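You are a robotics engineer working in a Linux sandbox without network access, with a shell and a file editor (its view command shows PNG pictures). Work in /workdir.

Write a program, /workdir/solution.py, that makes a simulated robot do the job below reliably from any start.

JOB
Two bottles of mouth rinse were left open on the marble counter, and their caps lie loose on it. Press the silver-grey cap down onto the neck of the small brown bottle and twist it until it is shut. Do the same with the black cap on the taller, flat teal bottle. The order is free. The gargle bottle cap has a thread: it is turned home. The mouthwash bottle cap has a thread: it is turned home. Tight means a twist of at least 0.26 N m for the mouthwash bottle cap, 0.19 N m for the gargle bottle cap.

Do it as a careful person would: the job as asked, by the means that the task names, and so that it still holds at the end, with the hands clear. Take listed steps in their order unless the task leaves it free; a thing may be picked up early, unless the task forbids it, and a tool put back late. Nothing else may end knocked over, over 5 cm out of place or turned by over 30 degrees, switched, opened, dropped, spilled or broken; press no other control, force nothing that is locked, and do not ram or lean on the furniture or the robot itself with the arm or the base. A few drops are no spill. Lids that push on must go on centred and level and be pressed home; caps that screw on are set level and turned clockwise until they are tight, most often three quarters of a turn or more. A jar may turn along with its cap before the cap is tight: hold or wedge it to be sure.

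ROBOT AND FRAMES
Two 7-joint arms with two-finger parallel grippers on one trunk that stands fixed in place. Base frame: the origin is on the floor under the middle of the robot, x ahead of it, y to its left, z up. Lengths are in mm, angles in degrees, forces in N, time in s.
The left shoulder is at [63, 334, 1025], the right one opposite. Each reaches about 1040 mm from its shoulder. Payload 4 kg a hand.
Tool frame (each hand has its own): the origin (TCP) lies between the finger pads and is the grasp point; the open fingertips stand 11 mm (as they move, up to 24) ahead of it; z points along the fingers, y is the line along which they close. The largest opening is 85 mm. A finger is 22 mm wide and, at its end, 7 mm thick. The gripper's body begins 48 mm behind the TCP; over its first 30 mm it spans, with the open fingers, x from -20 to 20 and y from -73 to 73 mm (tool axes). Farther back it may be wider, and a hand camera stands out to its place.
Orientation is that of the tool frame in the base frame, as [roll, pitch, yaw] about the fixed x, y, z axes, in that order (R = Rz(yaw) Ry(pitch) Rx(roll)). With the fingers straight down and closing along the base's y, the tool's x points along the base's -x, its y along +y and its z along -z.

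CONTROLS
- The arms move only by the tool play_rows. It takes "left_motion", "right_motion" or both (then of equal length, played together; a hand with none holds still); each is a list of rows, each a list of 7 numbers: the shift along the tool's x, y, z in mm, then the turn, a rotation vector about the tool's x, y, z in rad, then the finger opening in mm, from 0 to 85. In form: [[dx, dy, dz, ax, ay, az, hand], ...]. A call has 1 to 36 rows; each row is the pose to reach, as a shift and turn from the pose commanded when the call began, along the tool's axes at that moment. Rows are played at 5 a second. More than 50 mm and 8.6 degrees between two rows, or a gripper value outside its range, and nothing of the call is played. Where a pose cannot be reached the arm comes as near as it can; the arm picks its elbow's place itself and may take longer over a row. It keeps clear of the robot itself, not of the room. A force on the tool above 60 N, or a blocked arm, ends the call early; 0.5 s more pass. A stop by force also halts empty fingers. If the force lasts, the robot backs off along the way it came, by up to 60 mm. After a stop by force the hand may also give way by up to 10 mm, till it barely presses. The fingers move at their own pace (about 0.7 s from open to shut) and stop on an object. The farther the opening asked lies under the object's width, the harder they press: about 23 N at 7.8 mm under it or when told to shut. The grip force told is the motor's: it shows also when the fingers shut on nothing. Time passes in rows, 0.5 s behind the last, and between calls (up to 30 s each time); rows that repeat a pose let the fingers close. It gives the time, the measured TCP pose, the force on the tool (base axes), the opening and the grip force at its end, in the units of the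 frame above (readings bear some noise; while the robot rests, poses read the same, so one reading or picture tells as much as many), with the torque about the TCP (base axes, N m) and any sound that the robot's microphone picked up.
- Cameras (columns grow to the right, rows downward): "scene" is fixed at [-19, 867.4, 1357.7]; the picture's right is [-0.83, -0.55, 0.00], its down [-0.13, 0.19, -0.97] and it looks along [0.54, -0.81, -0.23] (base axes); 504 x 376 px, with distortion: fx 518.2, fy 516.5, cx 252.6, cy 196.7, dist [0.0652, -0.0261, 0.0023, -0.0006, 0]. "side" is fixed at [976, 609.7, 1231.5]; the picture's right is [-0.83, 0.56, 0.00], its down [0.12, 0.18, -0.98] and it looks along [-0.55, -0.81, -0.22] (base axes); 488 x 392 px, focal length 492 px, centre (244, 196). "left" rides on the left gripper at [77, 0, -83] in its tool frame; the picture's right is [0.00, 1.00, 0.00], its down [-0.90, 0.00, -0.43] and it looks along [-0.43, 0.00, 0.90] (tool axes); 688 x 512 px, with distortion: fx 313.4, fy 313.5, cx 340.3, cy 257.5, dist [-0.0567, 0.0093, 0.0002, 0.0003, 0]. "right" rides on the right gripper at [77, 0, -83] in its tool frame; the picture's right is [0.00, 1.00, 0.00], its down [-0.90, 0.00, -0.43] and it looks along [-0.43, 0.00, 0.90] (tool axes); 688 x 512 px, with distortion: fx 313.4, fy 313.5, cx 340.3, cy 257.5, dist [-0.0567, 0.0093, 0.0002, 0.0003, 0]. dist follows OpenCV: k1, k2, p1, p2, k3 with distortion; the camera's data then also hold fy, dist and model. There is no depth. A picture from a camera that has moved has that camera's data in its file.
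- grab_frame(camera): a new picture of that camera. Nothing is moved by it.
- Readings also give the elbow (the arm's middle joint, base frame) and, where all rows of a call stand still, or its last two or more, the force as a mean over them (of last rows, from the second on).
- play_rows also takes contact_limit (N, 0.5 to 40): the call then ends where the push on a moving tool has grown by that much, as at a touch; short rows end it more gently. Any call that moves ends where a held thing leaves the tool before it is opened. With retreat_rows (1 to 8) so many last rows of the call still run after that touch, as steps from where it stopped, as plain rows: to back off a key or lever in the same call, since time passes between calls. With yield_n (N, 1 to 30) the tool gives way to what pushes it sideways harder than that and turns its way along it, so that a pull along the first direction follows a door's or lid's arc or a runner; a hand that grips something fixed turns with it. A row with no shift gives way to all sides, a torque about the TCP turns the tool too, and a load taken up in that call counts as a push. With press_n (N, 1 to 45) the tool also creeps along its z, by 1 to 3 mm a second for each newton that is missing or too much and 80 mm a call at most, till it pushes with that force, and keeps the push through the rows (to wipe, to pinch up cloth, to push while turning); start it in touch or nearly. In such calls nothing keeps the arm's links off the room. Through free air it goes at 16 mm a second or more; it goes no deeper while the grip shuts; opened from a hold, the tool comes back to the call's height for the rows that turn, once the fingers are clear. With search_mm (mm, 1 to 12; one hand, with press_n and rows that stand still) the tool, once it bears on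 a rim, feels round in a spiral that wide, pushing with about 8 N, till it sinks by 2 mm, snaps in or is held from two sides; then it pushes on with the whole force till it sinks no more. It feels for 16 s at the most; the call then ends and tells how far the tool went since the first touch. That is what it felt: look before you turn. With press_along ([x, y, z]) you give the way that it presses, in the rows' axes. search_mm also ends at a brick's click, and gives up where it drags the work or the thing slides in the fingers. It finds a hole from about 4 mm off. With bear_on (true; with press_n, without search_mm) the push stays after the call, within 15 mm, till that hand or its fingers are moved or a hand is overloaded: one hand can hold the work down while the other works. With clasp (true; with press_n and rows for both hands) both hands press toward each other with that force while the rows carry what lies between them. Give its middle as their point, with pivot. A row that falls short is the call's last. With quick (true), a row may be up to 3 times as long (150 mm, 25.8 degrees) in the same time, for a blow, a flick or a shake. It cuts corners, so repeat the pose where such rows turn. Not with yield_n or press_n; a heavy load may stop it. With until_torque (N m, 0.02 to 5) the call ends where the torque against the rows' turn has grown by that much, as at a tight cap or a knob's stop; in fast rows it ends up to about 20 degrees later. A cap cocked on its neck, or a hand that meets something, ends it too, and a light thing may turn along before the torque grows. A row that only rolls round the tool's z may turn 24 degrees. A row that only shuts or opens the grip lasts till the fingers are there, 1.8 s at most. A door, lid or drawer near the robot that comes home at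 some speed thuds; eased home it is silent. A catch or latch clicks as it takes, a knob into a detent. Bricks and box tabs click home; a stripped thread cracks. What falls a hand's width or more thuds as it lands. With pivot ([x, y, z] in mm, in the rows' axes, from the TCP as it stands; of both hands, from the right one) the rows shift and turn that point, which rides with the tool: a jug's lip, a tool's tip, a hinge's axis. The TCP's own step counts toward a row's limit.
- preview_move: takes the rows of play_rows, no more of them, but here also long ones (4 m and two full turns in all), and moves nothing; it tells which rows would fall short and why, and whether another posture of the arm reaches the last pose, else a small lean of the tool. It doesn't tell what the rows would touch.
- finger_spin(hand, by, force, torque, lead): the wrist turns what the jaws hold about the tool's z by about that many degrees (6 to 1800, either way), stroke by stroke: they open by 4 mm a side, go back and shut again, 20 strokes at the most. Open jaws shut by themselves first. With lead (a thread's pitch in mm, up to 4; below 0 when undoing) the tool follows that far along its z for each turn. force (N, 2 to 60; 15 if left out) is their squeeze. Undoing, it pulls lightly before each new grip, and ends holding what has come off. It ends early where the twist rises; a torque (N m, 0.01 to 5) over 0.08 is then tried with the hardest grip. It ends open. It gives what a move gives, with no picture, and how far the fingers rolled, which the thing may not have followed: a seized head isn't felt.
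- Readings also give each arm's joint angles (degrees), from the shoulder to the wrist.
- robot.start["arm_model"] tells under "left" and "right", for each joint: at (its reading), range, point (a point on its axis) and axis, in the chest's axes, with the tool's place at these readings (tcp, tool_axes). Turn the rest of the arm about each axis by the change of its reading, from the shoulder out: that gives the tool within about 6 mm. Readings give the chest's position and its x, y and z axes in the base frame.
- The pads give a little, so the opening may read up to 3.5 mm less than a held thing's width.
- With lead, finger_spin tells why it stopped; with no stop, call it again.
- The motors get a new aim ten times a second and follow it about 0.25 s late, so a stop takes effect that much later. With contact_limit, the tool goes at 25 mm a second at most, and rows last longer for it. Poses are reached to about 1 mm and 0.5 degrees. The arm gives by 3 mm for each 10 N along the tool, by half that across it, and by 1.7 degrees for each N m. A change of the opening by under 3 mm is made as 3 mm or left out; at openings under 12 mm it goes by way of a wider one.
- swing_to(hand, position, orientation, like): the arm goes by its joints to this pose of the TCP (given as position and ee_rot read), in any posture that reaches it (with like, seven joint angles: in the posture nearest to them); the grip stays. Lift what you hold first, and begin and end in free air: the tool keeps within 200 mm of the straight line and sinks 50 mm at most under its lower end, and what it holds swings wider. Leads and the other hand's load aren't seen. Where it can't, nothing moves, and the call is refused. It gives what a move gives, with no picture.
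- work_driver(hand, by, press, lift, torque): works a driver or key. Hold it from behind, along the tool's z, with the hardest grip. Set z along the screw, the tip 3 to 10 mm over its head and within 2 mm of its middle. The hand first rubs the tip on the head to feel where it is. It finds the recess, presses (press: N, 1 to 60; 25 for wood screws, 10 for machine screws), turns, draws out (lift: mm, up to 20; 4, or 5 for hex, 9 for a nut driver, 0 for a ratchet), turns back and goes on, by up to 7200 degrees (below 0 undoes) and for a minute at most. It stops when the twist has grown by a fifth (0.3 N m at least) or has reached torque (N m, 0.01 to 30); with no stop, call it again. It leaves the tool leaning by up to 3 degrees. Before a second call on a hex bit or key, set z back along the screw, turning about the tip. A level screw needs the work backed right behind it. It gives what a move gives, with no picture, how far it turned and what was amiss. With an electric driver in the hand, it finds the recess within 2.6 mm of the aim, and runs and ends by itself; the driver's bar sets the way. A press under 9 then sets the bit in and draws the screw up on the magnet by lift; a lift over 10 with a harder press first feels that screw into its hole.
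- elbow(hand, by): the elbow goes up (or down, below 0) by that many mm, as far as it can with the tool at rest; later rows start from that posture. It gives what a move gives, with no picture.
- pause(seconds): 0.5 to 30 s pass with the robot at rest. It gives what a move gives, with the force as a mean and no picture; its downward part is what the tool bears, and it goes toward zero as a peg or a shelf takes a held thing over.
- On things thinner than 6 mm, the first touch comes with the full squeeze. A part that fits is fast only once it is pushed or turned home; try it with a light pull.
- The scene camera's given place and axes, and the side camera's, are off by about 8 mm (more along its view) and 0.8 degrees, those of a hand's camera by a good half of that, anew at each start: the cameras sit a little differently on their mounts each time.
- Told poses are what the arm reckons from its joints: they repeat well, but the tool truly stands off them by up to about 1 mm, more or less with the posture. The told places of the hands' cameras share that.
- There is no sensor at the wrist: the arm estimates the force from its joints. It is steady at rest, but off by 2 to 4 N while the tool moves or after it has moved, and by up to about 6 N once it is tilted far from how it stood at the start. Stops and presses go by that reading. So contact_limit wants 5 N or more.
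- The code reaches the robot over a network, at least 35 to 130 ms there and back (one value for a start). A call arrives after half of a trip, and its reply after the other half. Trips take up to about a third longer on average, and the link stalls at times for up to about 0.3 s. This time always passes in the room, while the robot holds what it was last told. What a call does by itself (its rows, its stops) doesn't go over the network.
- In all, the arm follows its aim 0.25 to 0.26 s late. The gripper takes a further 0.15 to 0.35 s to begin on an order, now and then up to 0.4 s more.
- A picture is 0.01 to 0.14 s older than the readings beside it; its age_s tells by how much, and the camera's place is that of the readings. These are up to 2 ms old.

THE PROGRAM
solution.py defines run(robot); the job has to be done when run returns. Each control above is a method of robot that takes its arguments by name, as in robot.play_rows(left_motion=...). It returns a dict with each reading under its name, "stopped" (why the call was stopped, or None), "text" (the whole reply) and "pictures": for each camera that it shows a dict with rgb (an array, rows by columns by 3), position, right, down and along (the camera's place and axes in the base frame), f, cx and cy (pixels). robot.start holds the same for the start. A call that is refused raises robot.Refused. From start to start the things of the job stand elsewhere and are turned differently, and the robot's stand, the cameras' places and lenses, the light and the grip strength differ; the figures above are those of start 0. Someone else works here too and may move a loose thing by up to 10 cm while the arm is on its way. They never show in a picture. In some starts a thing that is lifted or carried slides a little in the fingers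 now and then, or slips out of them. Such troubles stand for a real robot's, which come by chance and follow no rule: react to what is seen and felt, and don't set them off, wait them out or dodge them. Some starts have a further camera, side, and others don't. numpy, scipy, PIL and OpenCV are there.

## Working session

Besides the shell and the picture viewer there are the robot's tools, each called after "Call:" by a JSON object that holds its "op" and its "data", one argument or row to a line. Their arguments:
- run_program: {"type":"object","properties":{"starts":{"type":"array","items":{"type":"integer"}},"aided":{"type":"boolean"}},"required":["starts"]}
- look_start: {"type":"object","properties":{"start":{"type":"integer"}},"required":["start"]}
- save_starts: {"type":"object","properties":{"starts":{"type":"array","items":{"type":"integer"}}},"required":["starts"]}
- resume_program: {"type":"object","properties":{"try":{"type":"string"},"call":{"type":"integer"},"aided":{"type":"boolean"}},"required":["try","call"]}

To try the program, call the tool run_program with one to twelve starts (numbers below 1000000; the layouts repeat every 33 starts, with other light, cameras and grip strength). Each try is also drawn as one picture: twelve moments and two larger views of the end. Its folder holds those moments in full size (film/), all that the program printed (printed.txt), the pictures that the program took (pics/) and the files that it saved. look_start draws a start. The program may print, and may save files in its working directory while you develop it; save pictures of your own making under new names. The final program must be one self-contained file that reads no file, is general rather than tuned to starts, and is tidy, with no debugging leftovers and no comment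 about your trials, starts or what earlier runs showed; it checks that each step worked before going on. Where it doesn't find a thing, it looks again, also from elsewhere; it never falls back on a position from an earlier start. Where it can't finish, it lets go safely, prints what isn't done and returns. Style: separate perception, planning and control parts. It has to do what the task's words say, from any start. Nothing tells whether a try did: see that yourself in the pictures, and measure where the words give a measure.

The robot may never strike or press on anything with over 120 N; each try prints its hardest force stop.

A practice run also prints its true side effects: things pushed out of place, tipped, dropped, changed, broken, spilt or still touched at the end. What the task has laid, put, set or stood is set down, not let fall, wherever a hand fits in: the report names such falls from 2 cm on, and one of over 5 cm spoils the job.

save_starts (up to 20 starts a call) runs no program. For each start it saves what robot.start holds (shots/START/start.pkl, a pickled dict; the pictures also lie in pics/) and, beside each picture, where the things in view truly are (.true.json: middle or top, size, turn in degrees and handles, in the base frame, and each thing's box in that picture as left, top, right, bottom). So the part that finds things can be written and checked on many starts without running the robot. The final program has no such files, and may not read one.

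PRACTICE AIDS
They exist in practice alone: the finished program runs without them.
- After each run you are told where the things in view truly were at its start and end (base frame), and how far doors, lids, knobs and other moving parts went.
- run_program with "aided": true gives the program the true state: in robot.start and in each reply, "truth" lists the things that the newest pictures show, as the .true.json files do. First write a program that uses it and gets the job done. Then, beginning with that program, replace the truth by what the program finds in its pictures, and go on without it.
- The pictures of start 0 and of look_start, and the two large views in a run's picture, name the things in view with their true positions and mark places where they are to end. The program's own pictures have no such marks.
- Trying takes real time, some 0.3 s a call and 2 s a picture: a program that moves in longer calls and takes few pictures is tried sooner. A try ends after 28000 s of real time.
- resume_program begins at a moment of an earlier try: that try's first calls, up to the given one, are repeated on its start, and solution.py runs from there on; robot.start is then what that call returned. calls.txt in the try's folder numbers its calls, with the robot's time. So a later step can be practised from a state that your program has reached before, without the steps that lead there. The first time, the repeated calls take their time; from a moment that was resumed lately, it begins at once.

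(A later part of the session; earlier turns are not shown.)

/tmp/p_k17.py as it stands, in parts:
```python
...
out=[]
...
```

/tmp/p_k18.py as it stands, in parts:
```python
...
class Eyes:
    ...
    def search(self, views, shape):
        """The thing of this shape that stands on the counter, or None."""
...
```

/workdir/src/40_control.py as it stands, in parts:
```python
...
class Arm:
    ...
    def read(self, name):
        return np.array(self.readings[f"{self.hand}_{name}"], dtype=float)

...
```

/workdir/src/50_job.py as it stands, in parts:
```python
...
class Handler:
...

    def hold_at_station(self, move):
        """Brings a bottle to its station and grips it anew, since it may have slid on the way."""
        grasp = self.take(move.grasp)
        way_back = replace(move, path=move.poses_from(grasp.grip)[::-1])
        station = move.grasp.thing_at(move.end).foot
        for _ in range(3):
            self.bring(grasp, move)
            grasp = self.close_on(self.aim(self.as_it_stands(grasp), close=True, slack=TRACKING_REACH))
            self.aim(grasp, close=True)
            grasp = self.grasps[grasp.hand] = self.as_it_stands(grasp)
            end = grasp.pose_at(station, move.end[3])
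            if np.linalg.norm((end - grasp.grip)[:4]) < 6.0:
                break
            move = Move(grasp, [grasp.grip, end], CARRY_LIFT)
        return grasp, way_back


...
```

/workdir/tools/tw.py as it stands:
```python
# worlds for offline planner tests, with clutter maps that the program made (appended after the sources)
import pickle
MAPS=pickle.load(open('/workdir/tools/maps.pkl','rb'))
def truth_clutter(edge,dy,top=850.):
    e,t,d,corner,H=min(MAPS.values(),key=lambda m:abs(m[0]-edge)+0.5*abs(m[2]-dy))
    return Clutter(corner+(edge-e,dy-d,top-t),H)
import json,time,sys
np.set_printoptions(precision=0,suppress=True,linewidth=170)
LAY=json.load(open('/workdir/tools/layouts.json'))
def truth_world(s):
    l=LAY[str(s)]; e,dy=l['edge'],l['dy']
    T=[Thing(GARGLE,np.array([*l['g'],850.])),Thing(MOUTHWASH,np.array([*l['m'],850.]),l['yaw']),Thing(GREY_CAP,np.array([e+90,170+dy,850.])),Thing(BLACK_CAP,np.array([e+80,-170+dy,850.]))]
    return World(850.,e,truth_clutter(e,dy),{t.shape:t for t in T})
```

```bash
cd /workdir; c() { sed -n "$2p" runs/025_start$1/log.txt | sed -E 's/ F \[[^]]*\] Mz [-0-9. ]* oy [-0-9.]*//; s/hold_at_station/H/' | cut -c1-${3:-200}; }; c 36 350,400 | grep -E 'PIC' | head -1; c 36 283,286 | head -0;  grep -E '^28[3-7] ' runs/025_start36/log.txt | cut -c1-120; echo E; c 40 108,114 260;  c 40 114,150 | grep PIC | head -1; echo F; c 40 412,423; echo G; c 40 460,470; grep -n world runs/025_start40/log.txt; echo H; c 38 55,70; grep -n world runs/025_start38/log.txt
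```

```text
391 survey PIC left g[779,104,904]y65t0 m[614,-61,945]y-170t0 gC[779,104,968]y-75t0 mC[637,-169,860]y-168t0
283 496s hold_at_station/bring/carry l  p [725.6 -56.7 997.3] F [ 0.2  0.9 -9.3] Mz -0.63 -0.32 oy -109.8 w 41.4 j [ 42 
284 499s hold_at_station/bring/carry l  p [ 609.7  -55.8 1004.4] F [ 4.   3.2 -1.4] Mz -0.57 -0.28 oy -109.8 w 42.2 j [ 
285 500s hold_at_station/bring/carry l  p [ 608.7  -56.6 1004.4] F [3.8 5.2 6.3] Mz -0.45 -0.31 oy -109.8 w 42.2 j [ 56 
286 501s hold_at_station/bring/set_down l {'contact_limit': 10.0} p [ 609.   -55.4 1004.4] F [ 0.6 -0.2 -5.7] Mz -0.47 -
287 502s hold_at_station/bring/set_down/set_fingers l  p [ 608.9  -55.4 1004.5] F [ 0.3  0.  -4.8] Mz -0.47 -0.41 oy -10
E
119 fetch/take/aim PIC left g[628,40,904]y-39t0 m[753,-89,945]y167t0 gC[660,120,860]y180t0 mC[650,-220,860]y180t0
    track gargle bottle cap moved [0.2 0.  0. ] 0.0 err [ 0.  -0.2  0.1] e 0.41 c 0.32
120 229s fetch/take/close_on/grip/set_fingers l  p [659.9 119.9 876. ] w 33.6 j [ 12  54 -18  53  15  74 -57] 
121 230s fetch/carry l  p [660.1 119.9 890.4] w 33.6 j [ 12  53 -18  53  15  75 -57] 
122 232s fetch/carry l  p [661.  113.1 931.9] w 0.0 j [ 14  52 -17  47  14  82 -60] ['stopped in row 5 (left hand): the held thing left the tool; the commanded pose is now the measured one']
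>>> the left hand was stopped in row 5 (left hand): the held thing left the tool; the commanded pose is now the measured one; letting go and looking again
124 234s let_go/withdraw/set_fingers l  p [661.  113.1 931.8] w 62.8 j [ 14  52 -17  47  14  82 -60] 
141 survey PIC left g[628,40,904]y-39t0 m[753,-89,945]y167t0 gC[660,117,860]y-175t0
F
442 shift/take/approach PIC left g[628,41,904]y-39t0 m[755,-89,945]y167t0 gC[628,41,968]y-30t0 mC[755,-89,1050]y-11t0
    track gargle bottle moved [-0.8 -0.3  0. ] 0.0 err [-0.6 -0.3 -0. ] e 0.45 c 0.25
443 756s shift/take/approach l {'contact_limit': 14.0} p [ 576.6   67.7 1010.3] w 85.2 j [ 10  20 -21 102  16  25 -13] 
445 shift/take/aim PIC left g[628,41,904]y-39t0 m[755,-89,945]y167t0 gC[628,41,968]y-30t0 mC[755,-89,1050]y-11t0
    track gargle bottle moved [-1.  -0.6  0. ] 0.0 err [-0.8 -0.6 -0. ] e 0.44 c 0.27
446 759s shift/take l {'contact_limit': 14.0} p [597.9  55.5 970.4] w 84.8 j [ 16  25 -16 101  20  20 -18] 
448 shift/take/aim PIC left g[628,41,904]y-39t0 m[755,-89,945]y167t0 gC[628,41,968]y-30t0 mC[755,-89,1050]y-11t0
    track gargle bottle moved [0.3 0.6 0. ] 0.0 err [-0.4  0.1 -0. ] e 0.46 c 0.22
449 763s shift/take l {'contact_limit': 14.0} p [619.7  45.7 930.2] w 84.8 j [ 19  31 -12 100  22  16 -19] 
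451 shift/take/aim PIC left g[628,41,904]y-39t0 m[755,-89,945]y167t0 gC[628,41,968]y-30t0 mC[755,-89,1050]y-11t0
    track gargle bottle None
>>> the gargle bottle isn't where it was; letting go and looking again
G
    track gargle bottle moved [-1.3 -0.6  0. ] 0.0 err [-0.5 -0.8 -0. ] e 0.43 c 0.24
494 835s shift/take/approach l {'contact_limit': 14.0} p [ 570.8   48.3 1010.8] w 85.2 j [ 20  23 -24  98  47  39 -64] 
496 shift/take/aim PIC left g[628,41,904]y-39t0 m[755,-89,945]y167t0 gC[628,41,968]y-30t0 mC[755,-89,1050]y-11t0
    track gargle bottle moved [-0.8 -0.2  0. ] 0.0 err [ 0.  -0.4 -0. ] e 0.45 c 0.24
497 839s shift/take l {'contact_limit': 14.0} p [595.3  45.1 970.3] w 84.8 j [ 21  28 -21  97  51  35 -67] 
499 shift/take/aim PIC left g[628,41,904]y-39t0 m[755,-89,945]y167t0 gC[628,41,968]y-30t0 mC[755,-89,1050]y-11t0
    track gargle bottle moved [-0.5  0.5  0. ] 0.0 err [-0.5  0.1 -0. ] e 0.45 c 0.19
500 843s shift/take l {'contact_limit': 14.0} p [618.6  41.5 931.2] w 84.8 j [ 24  33 -17  97  55  30 -72] 
502 shift/take/aim PIC left g[628,41,904]y-39t0 m[755,-89,945]y167t0 gC[628,41,968]y-30t0 mC[755,-89,1050]y-11t0
    track gargle bottle None
>>> the gargle bottle isn't where it was; letting go and looking again
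17:    world 848.8 570.0 g[767.3  64.2]0 gC[660.  119.5]0 m[753.3 -89. ]-12 mC[ 650.8 -220. ]0
60:    world 848.8 570.0 g[833.6 117.9]0 gC[660.2 119.5]0 m[753.2 -89. ]-12 mC[ 650.5 -220. ]0
142:    world 850.1 570.0 g[628.2  40.5]-0 gC[660.2 116.5]4 m[753.2 -89. ]-12 mC[ 650.5 -220. ]0
266:    world 849.3 570.0 g[628.5  40.7]-0 gC[660.8 116.5]4 m+[755.8 -88.8]-12
399:    world 850.0 570.0 g+[628.2  41. ]-0 m+[755.5 -88.8]-12
446:    world 850.0 570.0 g+[628.8  40.8]-0 m+[756.  -88.9]-12
493:    world 850.0 570.0 g+[628.3  41.2]-0 m+[755.6 -88.8]-12
545:    world 850.0 570.0 g+[815.1 111.5]10 m+[755.5 -89. ]-12
H
    track gargle bottle moved [ 6.   6.8 -0.2] 0.0 err [-1.2 -1.  -1.4] e 0.60 c 0.46
61 116s H/close_on r  p [676.3  81.4 905.7] w 62.7 j [ 18  57  -7 104  30 -60  -4] 
62 117s H/close_on/grip/set_fingers r  p [676.4  81.  906.1] w 52.4 j [ 18  57  -7 104  31 -60  -4] 
64 H/aim PIC right g[682,88,904]y2t0 m[816,-85,945]y151t0 gC[710,170,860]y180t0 mC[700,-170,860]y180t0
    track gargle bottle moved [0.2 0.3 0.2] 0.0 err [-0.1 -0.7 -1.2] e 0.64 c 0.45
65 120s H/bring/carry r  p [676.9  80.6 920. ] w 52.4 j [ 18  56  -8 104  31 -59  -5] 
66 121s H/bring/carry r  p [670.5  74.1 919.8] w 52.4 j [ 17  55  -8 106  31 -60  -4] 
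67 123s H/bring/set_down r {'contact_limit': 10.0} p [670.2  73.9 906.2] w 52.4 j [ 17  57  -8 105  31 -61  -4] 
68 124s H/bring/set_down/set_fingers r  p [670.3  73.9 906.6] w 63.6 j [ 17  57  -8 105  31 -61  -4] 
69 125s H/bring/set_down r  p [670.1  74.3 905.1] w 63.6 j [ 17  57  -8 105  31 -62  -3] 
71 H/aim PIC right g[676,82,904]y2t0 m[816,-85,945]y151t0 gC[710,170,860]y180t0 mC[700,-170,860]y180t0
    track gargle bottle moved [-0.6  0.   0. ] 0.0 err [-0.6 -1.6 -1.2] e 0.61 c 0.46
72 129s H/close_on/grip/set_fingers r  p [670.1  74.2 905.6] w 52.4 j [ 17  57  -8 105  31 -62  -3] 
74 H/aim PIC right g[676,81,904]y2t0 m[816,-85,945]y151t0 gC[710,170,860]y180t0 mC[700,-170,860]y180t0
    track gargle bottle moved [0.2 0.  0. ] 0.0 err [-0.4 -0.6 -1.2] e 0.62 c 0.45
>>> there is no room to fetch the gargle bottle cap; letting go and looking again
17:    world 847.2 618.0 g[766.8 102. ]0 gC[709.8 169.2]0 m[815.2 -86.2]-30 mC[ 699.2 -170.8]0
96:    world 848.8 618.0 g[675.8  81. ]8 gC[709.8 169.5]0 m[815.  -86.2]-30 mC[ 699.2 -170.8]0
220:    world 848.9 618.0 g+[678.  82.]8 m[815.  -86.1]-28 mC[ 699.2 -170.5]0
273:    world 849.1 618.0 g+[764.  100.9]0 m[815.  -86.2]-29 mC[ 699.2 -170.5]0
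314:    world 849.1 618.0 g+[764.  100.9]0 m[815.  -86.2]-29 mC[660.   -0.5]0
450:    world 849.2 618.0 g+[763.8 100.8]0 m+[814.6 -87.9]-29
```

```bash
cd /workdir; cat > tools/slide2.py <<'E'
import re,glob,sys
import numpy as np
for f in sorted(glob.glob('runs/02[0-9]_start*/log.txt')+glob.glob('runs/03[0-9]_start*/log.txt')):
    L=open(f).read().split('\n'); z0=None; out=[]
    for i,l in enumerate(L):
        m=re.search(r' p \[ *([-\d.]+) +([-\d.]+) +([-\d.]+) *\].* w ([\d.]+) ',l)
        if not m: continue
        p=np.array(m.groups(),float)
        if 'close_on/grip/set_fingers' in l: z0=p[2]; w=p[3]
        if 'set_down' in l and 'contact_limit' in l and 'stopped' in l:
            tr=next((x for x in L[i:i+8] if 'track' in x),'')
            out.append(f"{'g' if p[3]>48 else 'm' if p[3]>38 else 'C'} dz {p[2]-z0:.0f} {re.search(r'moved (.*?) err',tr).group(1) if 'moved' in tr else ''}")
        elif 'set_down' in l and 'contact_limit' in l:
            tr=next((x for x in L[i:i+8] if 'track' in x),'')
            mm=re.search(r'moved \[(.*?)\]',tr)
            if mm and np.linalg.norm(np.array(mm.group(1).split(),float)[:2])>4: out.append(f"{'g' if p[3]>48 else 'm'} dz 0 [{mm.group(1)}]")
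            else: out.append('.')
    if out: print(f[5:-8],*out,sep=' | ')
E
python3 tools/slide2.py
```

```text
020_start0 | . | . | . | . | . | . | . | . | . | . | . | .
020_start4 | . | . | m dz 15  | m dz 14 [-1.8  2.   0.2] -4.0 | . | .
020_start8 | . | . | . | . | . | .
021_start13 | . | . | . | . | . | . | .
021_start15 | . | g dz 46  | m dz 12 [16.6 -6.4  1.2] -0.4 | . | . | .
021_start17 | . | . | . | . | . | m dz 14 [ 5.8 -0.8  0.3] -3.9 | m dz 14 [-0.5  0.5  0. ] 1.3 | m dz 124 
021_start2 | . | . | . | .
021_start6 | . | . | . | . | . | .
023_start46 | . | . | . | . | . | .
024_start34 | . | . | . | . | . | .
024_start43 | . | . | . | .
024_start45 | . | . | . | .
024_start49 | . | . | . | . | . | . | . | . | .
025_start33 | . | . | . | . | . | . | . | .
025_start35 | . | . | . | .
025_start36 | g dz 16 [11.5  3.   0.5] 0.0 | . | g dz 47  | m dz 17  | m dz 20 [10.8  3.6  1.8] -8.8 | m dz 16 [-3.  -1.4  0. ] 0.0 | . | . | . | .
025_start38 | g dz 16 [ 6.   6.8 -0.2] 0.0 | . | . | . | . | . | . | m dz 19 [5.  0.2 0. ] -2.9 | . | .
025_start40 | . | . | . | . | . | . | g dz 16 
025_start42 | . | . | . | .
025_start44 | . | . | . | .
025_start47 | . | g dz 47  | m dz 15  | . | m dz 17 [5.8 4.8 0.8] -0.8 | m dz 15 [-0.5  0.5 -0.3] 2.0 | m dz 124  | .
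025_start51 | . | . | m dz 16  | . | . | .
025_start52 | . | . | . | . | .
```

```bash
cd /workdir; ls; wc -l src/*.py; cat tools/mk.sh
```

```text
pics
runs
shots
solution.py
src
start0
tools
view
  228 src/10_models.py
  573 src/20_perception.py
  457 src/30_planning.py
  139 src/40_control.py
  339 src/50_job.py
 1736 total
#!/bin/bash
cd /workdir
case $1 in
 truth) (cat src/10_models.py; sed -n '/^CLUT/,/return Clutter/p' tools/tw.py; cat tools/truth_eyes.py src/30_planning.py src/40_control.py src/50_job.py tools/dev.py) > solution.py;;
 dev) cat src/*.py tools/dev.py > solution.py;;
 final) cat src/*.py > solution.py;;
esac
python3 -c "import ast;ast.parse(open('/workdir/solution.py').read())" && wc -l solution.py
```

```bash
cd /workdir; cat src/10_models.py; cat src/40_control.py
```

```text
"""Screws the loose caps onto the gargle bottle and the mouthwash bottle.

One hand takes a bottle by its body, stands it near the front of the counter, where a hand
that points down can reach it, and holds it there. The other hand fetches the cap, centres it
over the neck as the holding hand's camera sees it, presses it on and turns it tight. The
bottle then goes back to its place.

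Parts: models, perception, planning, control, and the job itself. Units: mm, degrees, N, N m.
"""
import itertools
from dataclasses import dataclass, field, replace
from functools import cached_property, lru_cache

import cv2
import numpy as np
from scipy import ndimage, optimize
from scipy.spatial.transform import Rotation

# ======================================================================================
# Models: the robot, the things of the job, and what is known of the counter
# ======================================================================================

LEFT, RIGHT = "left", "right"
HANDS = (LEFT, RIGHT)
OTHER = {LEFT: RIGHT, RIGHT: LEFT}
SIDE = {LEFT: 1.0, RIGHT: -1.0}
SHOULDER = {hand: np.array([63.0, 334.0 * SIDE[hand], 1025.0]) for hand in HANDS}
UPPER_ARM, FOREARM, WRIST_TO_TCP = 421.0, 314.0, 310.0
WIDE_OPEN = 85.0
UP = np.array([0.0, 0.0, 1.0])


class Trouble(Exception):
    """A step did not work out; the text says what was seen or felt."""


def wrap(angle, period=360.0):
    return (angle + period / 2) % period - period / 2


def unit(vectors):
    return vectors / np.maximum(np.linalg.norm(vectors, axis=-1, keepdims=True), 1e-9)


def level(heading):
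    """The horizontal unit vector with this heading."""
    angle = np.radians(heading)
    return np.stack([np.cos(angle), np.sin(angle), np.zeros_like(angle)], axis=-1)


def bearing(vectors):
    return np.degrees(np.arctan2(vectors[..., 1], vectors[..., 0]))


def make_pose(point, heading, pitch):
    """A tool pose: the TCP, then where the fingers point. The camera is on the upper side."""
    return np.array([*point, heading, pitch], dtype=float)


def shifted(pose, shift):
    return pose + np.array([*shift, 0.0, 0.0])


def tool_axes(poses):
    """The tool's x, y and z axes as the columns of a matrix, for one pose or many."""
    ahead, pitch = level(poses[..., 3]), np.radians(poses[..., 4:5])
    z = ahead * np.cos(pitch) - UP * np.sin(pitch)
    x = ahead * np.sin(pitch) + UP * np.cos(pitch)
    return np.stack([x, np.cross(z, x), z], axis=-1)


@lru_cache(maxsize=None)
def hand_boxes(opening):
    """Boxes around the parts of a hand in its tool frame, as (box, low or high corner, xyz)."""
    half = opening / 2
    tip = 11 + 12.5 * np.sqrt(1 - (opening / WIDE_OPEN) ** 2)
    finger = [((-11, half, -27), (11, half + 8, tip)),
              ((-14, half, -38), (14, half + 18, -20)),
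              ((-20, half - 6, -50), (20, 73, -34))]
    mirrored = [((a[0], -b[1], a[2]), (b[0], -a[1], b[2])) for a, b in finger]
    body = [((-20, -73, -95), (20, 73, -48)),
            ((-36, -38, -150), (36, 38, -95)),
            ((-57, -18, -122), (-20, 18, -85)),
            ((36, -25, -125), (97, 25, -84)),
            ((0, -45, -165), (80, 45, -141)),
            ((-44, -44, -355), (44, 44, -150))]
    return np.array(finger + mirrored + body, dtype=float)


@lru_cache(maxsize=None)
def hand_points(opening):
    """Points on the faces of the hand's boxes."""
    points = []
    for low, high in hand_boxes(opening):
        spacing = max(14.0, min(high - low) / 3)
        ticks = [np.linspace(a, b, int(np.ceil((b - a) / spacing)) + 1) for a, b in zip(low, high)]
        grid = np.stack(np.meshgrid(*ticks), axis=-1).reshape(-1, 3)
        points.append(grid[((grid == low) | (grid == high)).any(axis=1)])
    return np.vstack(points)


@dataclass(frozen=True)
class Shape:
    """An upright thing, by its sections: (height, half length, half width) from the foot up."""
    name: str
    sections: tuple

    @property
    def height(self):
        return self.sections[-1][0]

    @property
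    def width(self):
        return 2 * self.sections[0][2]

    @property
    def is_flat(self):
        return self.sections[0][1] > self.sections[0][2]

    def halves(self, heights):
        levels, lengths, widths = np.transpose(self.sections)
        return np.interp(heights, levels, lengths), np.interp(heights, levels, widths)


GARGLE = Shape("gargle bottle", (
    (0, 27, 27), (82, 27, 27), (108, 16.5, 16.5), (108.1, 13, 13), (124, 13, 13)))
MOUTHWASH = Shape("mouthwash bottle", (
    (0, 40, 21), (157, 40, 21), (190, 16.5, 16.5), (190.1, 13, 13), (206.5, 13, 13)))
GREY_CAP = Shape("gargle bottle cap", ((0, 17, 17), (20, 17, 17)))
BLACK_CAP = Shape("mouthwash bottle cap", ((0, 17, 17), (20, 17, 17)))
CAPS = (GREY_CAP, BLACK_CAP)
CAP_RADIUS, CAP_HEIGHT = 17.0, 20.0


@dataclass(frozen=True)
class Job:
    """`holds` are the ways to hold the bottle for capping, as (pitch, height of the grip, how far
    the axis lies ahead of the TCP): all but level, or the camera is in the capping hand's way."""
    bottle: Shape
    cap: Shape
    holds: tuple
    tight: float

    def seated_cap(self, bottle):
        """The cap as it sits on this bottle, with its rim at the neck's foot."""
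        return Thing(self.cap, bottle.foot + self.bottle.sections[-3][0] * UP)


JOBS = (Job(GARGLE, GREY_CAP, holds=((10.0, 56.0, 8.0), (4.0, 69.0, 7.0)), tight=0.19),
        Job(MOUTHWASH, BLACK_CAP, holds=((10.0, 133.0, 9.0), (3.0, 146.0, 9.0)), tight=0.26))


@dataclass(frozen=True, eq=False)
class Thing:
    """A shape that stands somewhere: the middle of its foot, and the heading of its length."""
    shape: Shape
    foot: np.ndarray
    yaw: float = 0.0
    capped: bool = False

    def envelope(self, heights):
        """Half length and half width, with room for a cap on the neck."""
        return np.maximum(self.shape.halves(heights), CAP_RADIUS)

    @property
    def top(self):
        return self.shape.height + (0.0 if self.shape in CAPS else 4.0)

    def distance(self, points):
        local = points - self.foot
        along, across = local @ level(self.yaw), local @ level(self.yaw + 90.0)
        length, width = self.envelope(local[..., 2])
        beside = np.hypot(np.maximum(np.abs(along) - (length - width), 0), across) - width
        above = local[..., 2] - self.top
        return np.where(above > 0, np.hypot(np.maximum(beside, 0), above), beside)

    def points(self):
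        """Points on the envelope."""
        heights = np.linspace(0, self.top, int(self.top / 20) + 1)[:, None, None]
        length, width = self.envelope(heights)
        turns = np.arange(15.0, 360.0, 30.0)
        ends = np.sign(np.cos(np.radians(turns)))[:, None] * level(self.yaw)
        around = level(turns + self.yaw) * width + ends * (length - width)
        return (self.foot + around + heights * UP).reshape(-1, 3)


class Clutter:
    """Whatever else stands on the counter, as heights over a grid."""
    CELL = 6.0
    LAYERS = 56

    def __init__(self, corner, heights):
        self.corner, self.heights = np.asarray(corner, dtype=float), heights

    @cached_property
    def field(self):
        free = (np.arange(self.LAYERS) + 0.5) * self.CELL > self.heights[..., None]
        free[-1] = False
        return (ndimage.distance_transform_edt(free).astype(np.float32) - 0.5) * self.CELL

    def distance(self, points):
        cells = np.floor((points - self.corner) / self.CELL).astype(int)
        inside = np.clip(cells, 0, np.array(self.field.shape) - 1)
        beyond = np.linalg.norm(cells - inside, axis=-1) * self.CELL
        return np.hypot(np.maximum(self.field[tuple(np.moveaxis(inside, -1, 0))], 0), beyond)


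@dataclass(frozen=True, eq=False)
class World:
    """The counter's top and front edge, the clutter, the things of the job by their shape, and
    the grip poses that haven't worked out."""
    top: float
    edge: float
    clutter: Clutter
    things: dict = field(default_factory=dict)
    failed: tuple = ()

    def with_thing(self, thing):
        return replace(self, things={**self.things, thing.shape: thing})

    def without(self, shape):
        return replace(self, things={s: t for s, t in self.things.items() if s != shape})

    def levelled(self, top):
        """The same world, with a better measure of the counter's height."""
        return replace(self, top=top, things={shape: replace(thing, foot=np.append(thing.foot[:2], top))
                                              for shape, thing in self.things.items()})


# ======================================================================================
# Control: the arms, the fingers and the cameras
# ======================================================================================

TRAVEL, CAREFUL, GENTLE = 170.0, 90.0, 55.0      # mean speeds in mm/s
ROWS_PER_SECOND, MAX_ROWS = 5, 36
TOUCH, BUMP = 10.0, 14.0                         # contact limits in N
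GIVE = 1.7                                       # degrees by which an arm gives for each N m


class Arm:
    """One arm with its hand. `readings` is shared by both arms and kept up to date by each."""

    def __init__(self, robot, hand, readings):
        self.robot, self.hand, self.readings = robot, hand, readings
        self.opening = WIDE_OPEN
        self.heading = 0.0

    def read(self, name):
        return np.array(self.readings[f"{self.hand}_{name}"], dtype=float)

    @property
    def position(self):
        return self.read("position")

    @property
    def axes(self):
        return Rotation.from_euler("xyz", self.read("ee_rot"), degrees=True).as_matrix()

    @property
    def pose(self):
        _, y, z = self.axes.T
        heading = self.heading + wrap(bearing(np.cross(UP, y)) - self.heading)
        return make_pose(self.position, heading, np.degrees(np.arctan2(-z[2], z @ level(heading))))

    @property
    def width(self):
        return float(self.read("gripper_width"))

    @property
    def strain(self):
        """The torque about the upright on the resting hand, but for an offset. It is told by how
        far the arm gives, which is steadier than the arm's own estimate."""
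        return self.pose[3] / GIVE

    def call(self, control, **arguments):
        try:
            reply = getattr(self.robot, control)(**arguments)
        except self.robot.Refused as refusal:
            raise Trouble(f"the {self.hand} arm refused a move: {refusal}") from refusal
        self.readings.update(reply)
        return reply

    def play(self, steps, **options):
        """Plays rows, given as shift and turn in the tool's axes; the fingers keep their order."""
        rows = [[*map(float, step), float(self.opening)] for step in steps]
        return self.call("play_rows", **{f"{self.hand}_motion": rows}, **options)

    def swing(self, pose):
        """Goes by the joints, through free air, into the posture that has the elbow up."""
        angles = Rotation.from_matrix(tool_axes(pose)).as_euler("xyz", degrees=True)
        wrist_bend = 50.0 if pose[4] > 45.0 else -45.0
        self.call("swing_to", hand=self.hand, position=pose[:3].tolist(), orientation=angles.tolist(),
                  like=[0.0, 10.0, 0.0, 100.0, 0.0, wrist_bend, 0.0])
        self.heading = pose[3]
        self.expect(pose)

    def steer(self, pose, speed=GENTLE, **options):
        """Moves straight to a pose, easing in and out. Returns why it stopped early, or None."""
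        start, position, axes = self.pose, self.position, self.axes
        change = pose - start
        seconds = max(np.linalg.norm(change[:3]) / speed, np.linalg.norm(change[3:]) / min(0.3 * speed, 25.0))
        count = int(np.ceil(seconds * ROWS_PER_SECOND)) + 1
        if count > MAX_ROWS:
            return self.steer(start + change / 2, speed, **options) or self.steer(pose, speed, **options)
        shares = np.arange(1, count + 1) / count
        poses = start + (shares ** 2 * (3 - 2 * shares))[:, None] * change
        turns = Rotation.from_matrix(axes.T @ tool_axes(poses)).as_rotvec()
        reply = self.play(np.hstack([(poses[:, :3] - position) @ axes, turns]), **options)
        self.heading = (start[3] + pose[3]) / 2
        return reply["stopped"]

    def move(self, pose, speed=GENTLE, **options):
        """Moves straight to a pose, and makes up for it if the arm's aim lay off, as after a press."""
        for _ in range(2):
            stopped = self.steer(pose, speed, **options)
            if stopped:
                raise Trouble(f"the {self.hand} hand was {stopped}")
            if np.linalg.norm(pose[:3] - self.position) < 2.5:
                break
        self.expect(pose)

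    def follow(self, path, speed, **options):
        for pose in path:
            if path_length([self.pose, pose]) > 1.5:
                self.move(pose, speed, **options)

    def roll(self, angle, pivot=np.zeros(3), **options):
        """Turns about the tool's z through a point of the tool frame, clockwise for a hand that
        points down."""
        count = int(np.ceil(abs(angle) / 8.0))
        turns = Rotation.from_euler("z", np.linspace(0, angle, count + 1)[1:, None], degrees=True)
        stopped = self.play(np.hstack([pivot - turns.apply(pivot), turns.as_rotvec()]), **options)["stopped"]
        if stopped:
            raise Trouble(f"the {self.hand} hand was {stopped}")

    def press(self, force, seconds):
        self.play([np.zeros(6)] * round(seconds * ROWS_PER_SECOND), press_n=force)

    def wait(self, seconds):
        self.call("pause", seconds=seconds)

    def expect(self, pose):
        miss = pose - self.pose
        if np.linalg.norm(miss[:3]) > 9.0 or np.linalg.norm(miss[3:]) > 4.0:
            raise Trouble(f"the {self.hand} hand fell short of its aim by {np.linalg.norm(miss[:3]):.0f} mm")

    def set_fingers(self, opening):
        self.opening = opening
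        self.play([np.zeros(6)])

    def holds(self, shape):
        """Whether the fingers are shut on something of this width; a flat thing may be askew in them."""
        return self.opening < shape.width and -5.0 < self.width - shape.width < (11.0 if shape.is_flat else 4.0)

    def grip(self, shape):
        self.set_fingers(0.0)
        if abs(self.width - shape.width) > 2.0:
            self.wait(1.0)
        if not self.holds(shape):
            raise Trouble(f"the fingers shut to {self.width:.0f} mm, which isn't the {shape.name}")

    def picture(self):
        """A picture from the hand at rest, with the tool's position and axes and the opening."""
        self.wait(0.5)
        reply = self.robot.grab_frame(camera=self.hand)
        return reply["pictures"][self.hand], self.position, self.axes, self.width
```

```bash
cd /workdir; cat src/50_job.py
```

```text
# ======================================================================================
# The job
# ======================================================================================

SEAT_FORCE = 8.0
MOST_STROKES = 5           # a cap that still turns freely after these has missed the thread
SEAL_TWIST = 0.13          # from here on, a cap counts as resisting
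WANTED_RESERVE, LEAST_RESERVE = 0.17, 0.08      # over the twist asked: the torque is an estimate
LOOK_EVERY = 40.0          # on the way down to a bottle, which someone may move meanwhile
PATIENCE = 6               # setbacks after which a cap is given up
ROUNDS = 24


class Handler:
    """Looks at things, takes, carries and leaves them, and keeps the picture of the world."""

    def __init__(self, robot):
        readings = dict(robot.start)
        self.arms = {hand: Arm(robot, hand, readings) for hand in HANDS}
        self.eyes = Eyes()
        self.world = None
        self.homes = {}        # bottle: where it stood when it was first taken
        self.grasps = {}       # hand: its grasp, from the first move till it has withdrawn
        self.trails = {}       # hand: the way back to where its load can be set down

    def look(self, hand):
        return self.eyes.prepare(View(hand, *self.arms[hand].picture()))

    def survey(self, elsewhere):
        views = []
        for hand, arm in self.arms.items():
            for pose in survey_poses(hand, elsewhere):
                arm.move(pose, TRAVEL)
                views.append(View(hand, *arm.picture()))
            arm.swing(rest_pose(hand))
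        self.world = self.eyes.survey(views, self.world)

    def aim(self, grasp, close=False, slack=15.0):
        """Looks at the thing again and returns the grasp, set right by what is seen."""
        shape = grasp.thing.shape
        seen = self.eyes.track(self.look(grasp.hand), grasp.thing, close)
        if seen is None or np.linalg.norm(seen.foot - grasp.thing.foot) > slack:
            raise Trouble(f"the {shape.name} isn't where it was")
        if close and grasp.grip[4] < 25.0:
            self.world = self.world.levelled(seen.foot[2])
        self.world = self.world.with_thing(seen)
        self.grasps[grasp.hand] = grasp.aimed_at(seen)
        return self.grasps[grasp.hand]

    def approach(self, grasp):
        """Takes the open hand to a grasp's stand-off, with an eye on a bottle that it goes for."""
        arm, thing = self.arms[grasp.hand], grasp.thing
        start, above, stand_off, _ = grasp.path
        arm.swing(start)
        arm.set_fingers(grasp.opening)
        self.grasps[grasp.hand] = grasp
        arm.follow([above], TRAVEL)
        legs = 1 if thing.shape in CAPS else int(path_length([above, stand_off]) / LOOK_EVERY) + 1
        for pose in np.linspace(above, stand_off, legs + 1)[1:]:
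            if thing.shape not in CAPS and self.eyes.has_gone(self.look(grasp.hand), thing):
                raise Trouble(f"the {thing.shape.name} isn't where it was")
            arm.follow([pose], CAREFUL, contact_limit=BUMP)

    def take(self, grasp):
        self.approach(grasp)
        stand_off = grasp.path[-2]
        for share in (0.5, 1.0):
            grasp = self.aim(grasp)
            self.arms[grasp.hand].move(stand_off + share * (grasp.grip - stand_off), contact_limit=BUMP)
        return self.close_on(self.aim(grasp, close=True))

    def close_on(self, grasp):
        arm, shape = self.arms[grasp.hand], grasp.thing.shape
        arm.follow([grasp.grip], GENTLE)
        arm.grip(shape)
        self.trails[grasp.hand] = []
        if shape not in CAPS:
            self.homes.setdefault(shape, grasp.thing)
        return grasp

    def as_it_stands(self, grasp):
        """The grasp of a thing that has just been set down, from where the hand is."""
        pose = self.arms[grasp.hand].pose
        return replace(grasp, thing=self.world.things[grasp.thing.shape], path=[pose], twist=0.0)

    def carry(self, grasp, poses):
        arm = self.arms[grasp.hand]
        for pose in poses:
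            arm.move(pose, GENTLE)
            if not arm.holds(grasp.thing.shape):
                raise Trouble(f"the {grasp.thing.shape.name} left the fingers")
            self.trails[grasp.hand].append(pose)

    def set_down(self, grasp):
        """Lowers the held thing till it stands, and eases the fingers off it."""
        arm = self.arms[grasp.hand]
        pose = grasp.lowered(arm.pose)
        arm.steer(shifted(pose, -0.5 * UP), 12.0, contact_limit=TOUCH)
        arm.set_fingers(grasp.thing.shape.width + 9.0)
        del self.trails[grasp.hand]
        self.world = self.world.with_thing(grasp.thing_at(pose))
        arm.move(pose)

    def bring(self, grasp, move):
        self.carry(grasp, move.poses_from(grasp.grip))
        self.set_down(grasp)

    def put_back(self, grasp):
        """Takes a carried thing back the way it came. One that has slipped out is below the hand."""
        arm = self.arms[grasp.hand]
        arm.wait(1.0)
        if arm.holds(grasp.thing.shape):
            self.carry(grasp, self.trails[grasp.hand][::-1])
            self.set_down(grasp)
        else:
            self.world = self.world.with_thing(grasp.thing_at(grasp.lowered(arm.pose)))
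            del self.trails[grasp.hand]

    def withdraw(self, hand):
        """Puts back what the hand still carries, and takes it to its rest."""
        arm, grasp = self.arms[hand], self.grasps.get(hand)
        if hand in self.trails:
            self.put_back(grasp)
        if grasp:
            arm.set_fingers(grasp.opening)
            shape, other = grasp.thing.shape, self.arms[OTHER[hand]]
            space = Space(self.world, hand, grasp.opening, shape, partner=(other.pose, round(other.width)))
            thing = self.world.things.get(shape)
            path = way_out(space, arm.pose, thing is not None and thing.distance(arm.position) < 25.0)
            arm.follow(path[1:2], GENTLE)
            arm.follow(path[2:], TRAVEL)
            del self.grasps[hand]
        arm.swing(rest_pose(hand))
        arm.set_fingers(WIDE_OPEN)

    def shift(self, move):
        self.bring(self.take(move.grasp), move)
        self.withdraw(move.grasp.hand)

    def hold_at_station(self, move):
        """Brings a bottle to its station and grips it anew, since it may have slid on the way."""
        grasp = self.take(move.grasp)
        way_back = replace(move, path=move.poses_from(grasp.grip)[::-1])
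        station = move.grasp.thing_at(move.end).foot
        for _ in range(3):
            self.bring(grasp, move)
            grasp = self.close_on(self.aim(self.as_it_stands(grasp), close=True, slack=TRACKING_REACH))
            self.aim(grasp, close=True)
            grasp = self.grasps[grasp.hand] = self.as_it_stands(grasp)
            end = grasp.pose_at(station, move.end[3])
            if np.linalg.norm((end - grasp.grip)[:4]) < 6.0:
                break
            move = Move(grasp, [grasp.grip, end], CARRY_LIFT)
        return grasp, way_back


class Capping:
    """Puts a job's cap on its bottle, which one hand holds at a station with the grasp `hold`."""

    def __init__(self, handler, job, hold):
        self.handler, self.job, self.bottle, self.heading = handler, job, hold.thing, hold.grip[3]
        self.holder, self.capper = handler.arms[hold.hand], handler.arms[OTHER[hold.hand]]
        self.seat = None       # the capper's pose on the neck's axis
        self.trail = []        # the way that the cap has come

    def fetch(self):
        handler, job = self.handler, self.job
        fetches = (plan_fetch(handler.world, job, self.holder.hand, self.holder.pose, margin) for margin in MARGINS)
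        for grasp, path in filter(None, fetches):
            grasp = handler.take(grasp)
            handler.world = handler.world.without(job.cap)
            return handler.carry(grasp, [shifted(grasp.grip, CARRY_LIFT * UP), *path[1:]])
        raise Trouble(f"there is no room to fetch the {job.cap.name}")

    def find_on_neck(self):
        """Takes up the work on a cap that is on the neck already."""
        grasp = plan_regrip(self.handler.world, self.job, self.holder.hand, self.holder.pose)
        self.handler.approach(grasp)
        self.capper.move(grasp.grip, contact_limit=BUMP)
        self.seat = grasp.grip

    def centre(self, aside):
        """Brings the cap's rim just over the neck, as the holder's camera sees both. Returns the
        rim's middle in the capper's tool frame."""
        target = self.bottle.foot + (self.bottle.shape.height + HOVER_GAP) * UP + aside * level(self.heading)
        below = CAP_BELOW_TCP
        for _ in range(5):
            views = [self.handler.look(arm.hand) for arm in (self.holder, self.capper)]
            rim, offset = self.handler.eyes.held_cap(*views, self.job.cap, below)
            if np.linalg.norm((target - rim) * (1, 1, 0.4)) < 1.3:
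                return offset @ self.capper.axes
            below = -offset[2]
            self.capper.move(shifted(self.capper.pose, target - rim), contact_limit=BUMP)
        raise Trouble(f"the {self.job.cap.name} doesn't come to rest over the neck")

    def set_on(self, aside):
        """Presses the cap down onto the neck, and turns it under that push so that the thread catches."""
        capper, rim = self.capper, self.centre(aside)
        capper.roll(-STROKE / 2, rim)
        self.trail = self.handler.trails.pop(capper.hand)
        capper.press(SEAT_FORCE, seconds=2.8)
        capper.roll(STROKE, rim, press_n=SEAT_FORCE)
        self.seat = make_pose(capper.position + capper.axes @ rim + CAP_BELOW_TCP * UP, self.heading, 90.0)

    def lift_off(self):
        self.grip_anew(0.0)
        self.capper.move(hover_pose(self.bottle, self.heading), contact_limit=TOUCH)
        self.handler.trails[self.capper.hand] = self.trail

    def grip_anew(self, turn):
        self.capper.set_fingers(CAP_OPENING)
        self.capper.move(make_pose(self.seat[:3], self.heading + turn, 90.0), TRAVEL)
        self.capper.grip(self.job.cap)

    def stroke(self, wanted):
        """Turns the cap clockwise, by small steps once it resists, till the twist is as wanted or the
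        stroke is at its end. Returns the greatest twist that has come through to the holder."""
        self.grip_anew(STROKE / 2)
        relaxed, turned, twist = self.holder.strain, 0.0, 0.0
        while twist < wanted and turned < STROKE - 4.0:
            step = 10.0 if twist < SEAL_TWIST else 2.0
            self.capper.roll(step)
            turned += step
            twist = max(twist, relaxed - self.holder.strain)
        return twist

    def screw_home(self):
        """Turns the cap on, stroke by stroke, and returns the greatest twist that it has borne."""
        wanted, twist = self.job.tight + WANTED_RESERVE, 0.0
        for _ in range(MOST_STROKES):
            twist = max(twist, self.stroke(wanted))
            if twist >= wanted:
                break
        return twist

    def run(self):
        cap, asides = self.job.cap, [0.0, 2.0, -2.0]
        if self.bottle.capped:
            self.find_on_neck()
        else:
            self.fetch()
            self.set_on(0.0)
        while (twist := self.screw_home()) < SEAL_TWIST and asides:
            print(f"the {cap.name} turns freely; setting it on anew")
            self.lift_off()
            self.set_on(asides.pop(0))
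        self.capper.set_fingers(CAP_OPENING)
        self.capper.move(shifted(self.capper.pose, 22.0 * UP))
        if twist < self.job.tight + LEAST_RESERVE:
            raise Trouble(f"the {cap.name} doesn't get tight")
        print(f"the {cap.name} is tight: it has borne a twist of {twist:.2f} N m")


class Worker:
    """Goes round by round: looks over the counter, and does the next thing that is left to do."""

    def __init__(self, robot):
        self.handler = Handler(robot)
        self.shut = set()
        self.setbacks = dict.fromkeys(JOBS, 0)

    def is_shut(self, job):
        bottle = self.handler.world.things.get(job.bottle) if self.handler.world else None
        return job in self.shut and bottle is not None and bottle.capped

    def is_home(self, job):
        home = self.handler.homes.get(job.bottle)
        bottle = home and self.handler.world.things.get(job.bottle)
        return not home or (bottle is not None and np.linalg.norm(bottle.foot - home.foot) < 35.0
                            and abs(wrap(bottle.yaw - home.yaw)) < 26.0)

    def wants_cap(self, job):
        return not self.is_shut(job) and self.setbacks[job] < PATIENCE

    def wants_return(self, job):
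        return not self.is_home(job) and self.setbacks[job] < PATIENCE + 2

    def advance(self, job):
        handler = self.handler
        if not self.wants_cap(job):
            return handler.shift(plan_return(handler.world, handler.homes[job.bottle]))
        move, for_capping = plan_job(handler.world, job)
        if not for_capping:
            return handler.shift(move)
        hold, way_back = handler.hold_at_station(move)
        Capping(handler, job, hold).run()
        self.shut.add(job)
        handler.withdraw(OTHER[hold.hand])
        handler.bring(hold, way_back)
        handler.withdraw(hold.hand)

    def let_go(self):
        """Withdraws both hands, the later one first; tells whether they have come clear."""
        handler = self.handler
        busy = list(handler.grasps)[::-1]
        if busy:
            handler.world = replace(handler.world, failed=(*handler.world.failed, handler.grasps[busy[0]].grip))
        for hand in dict.fromkeys([*busy, *HANDS]):
            for _ in range(3):
                try:
                    handler.withdraw(hand)
                    break
                except Trouble as trouble:
                    print(trouble)
        return not handler.grasps

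    def work(self):
        for hand, arm in self.handler.arms.items():
            arm.swing(rest_pose(hand))
        for _ in range(ROUNDS):
            job = None
            try:
                self.handler.survey(elsewhere=sum(self.setbacks.values()) % 2 == 1)
                left = [job for job in JOBS if self.wants_cap(job) or self.wants_return(job)]
                if not left:
                    break
                job = min(left, key=lambda job: self.setbacks[job] // 2)
                self.advance(job)
            except Trouble as trouble:
                print(f"{trouble}; letting go and looking again")
                for each in [job] if job else JOBS:
                    self.setbacks[each] += 1
                if not self.let_go():
                    break

    def report(self):
        for job in JOBS:
            if not self.is_shut(job):
                print(f"not done: the {job.cap.name} isn't tight on its bottle")
            if not self.is_home(job):
                print(f"not done: the {job.bottle.name} isn't back at its place")


def run(robot):
    worker = Worker(robot)
    worker.work()
    worker.report()
```

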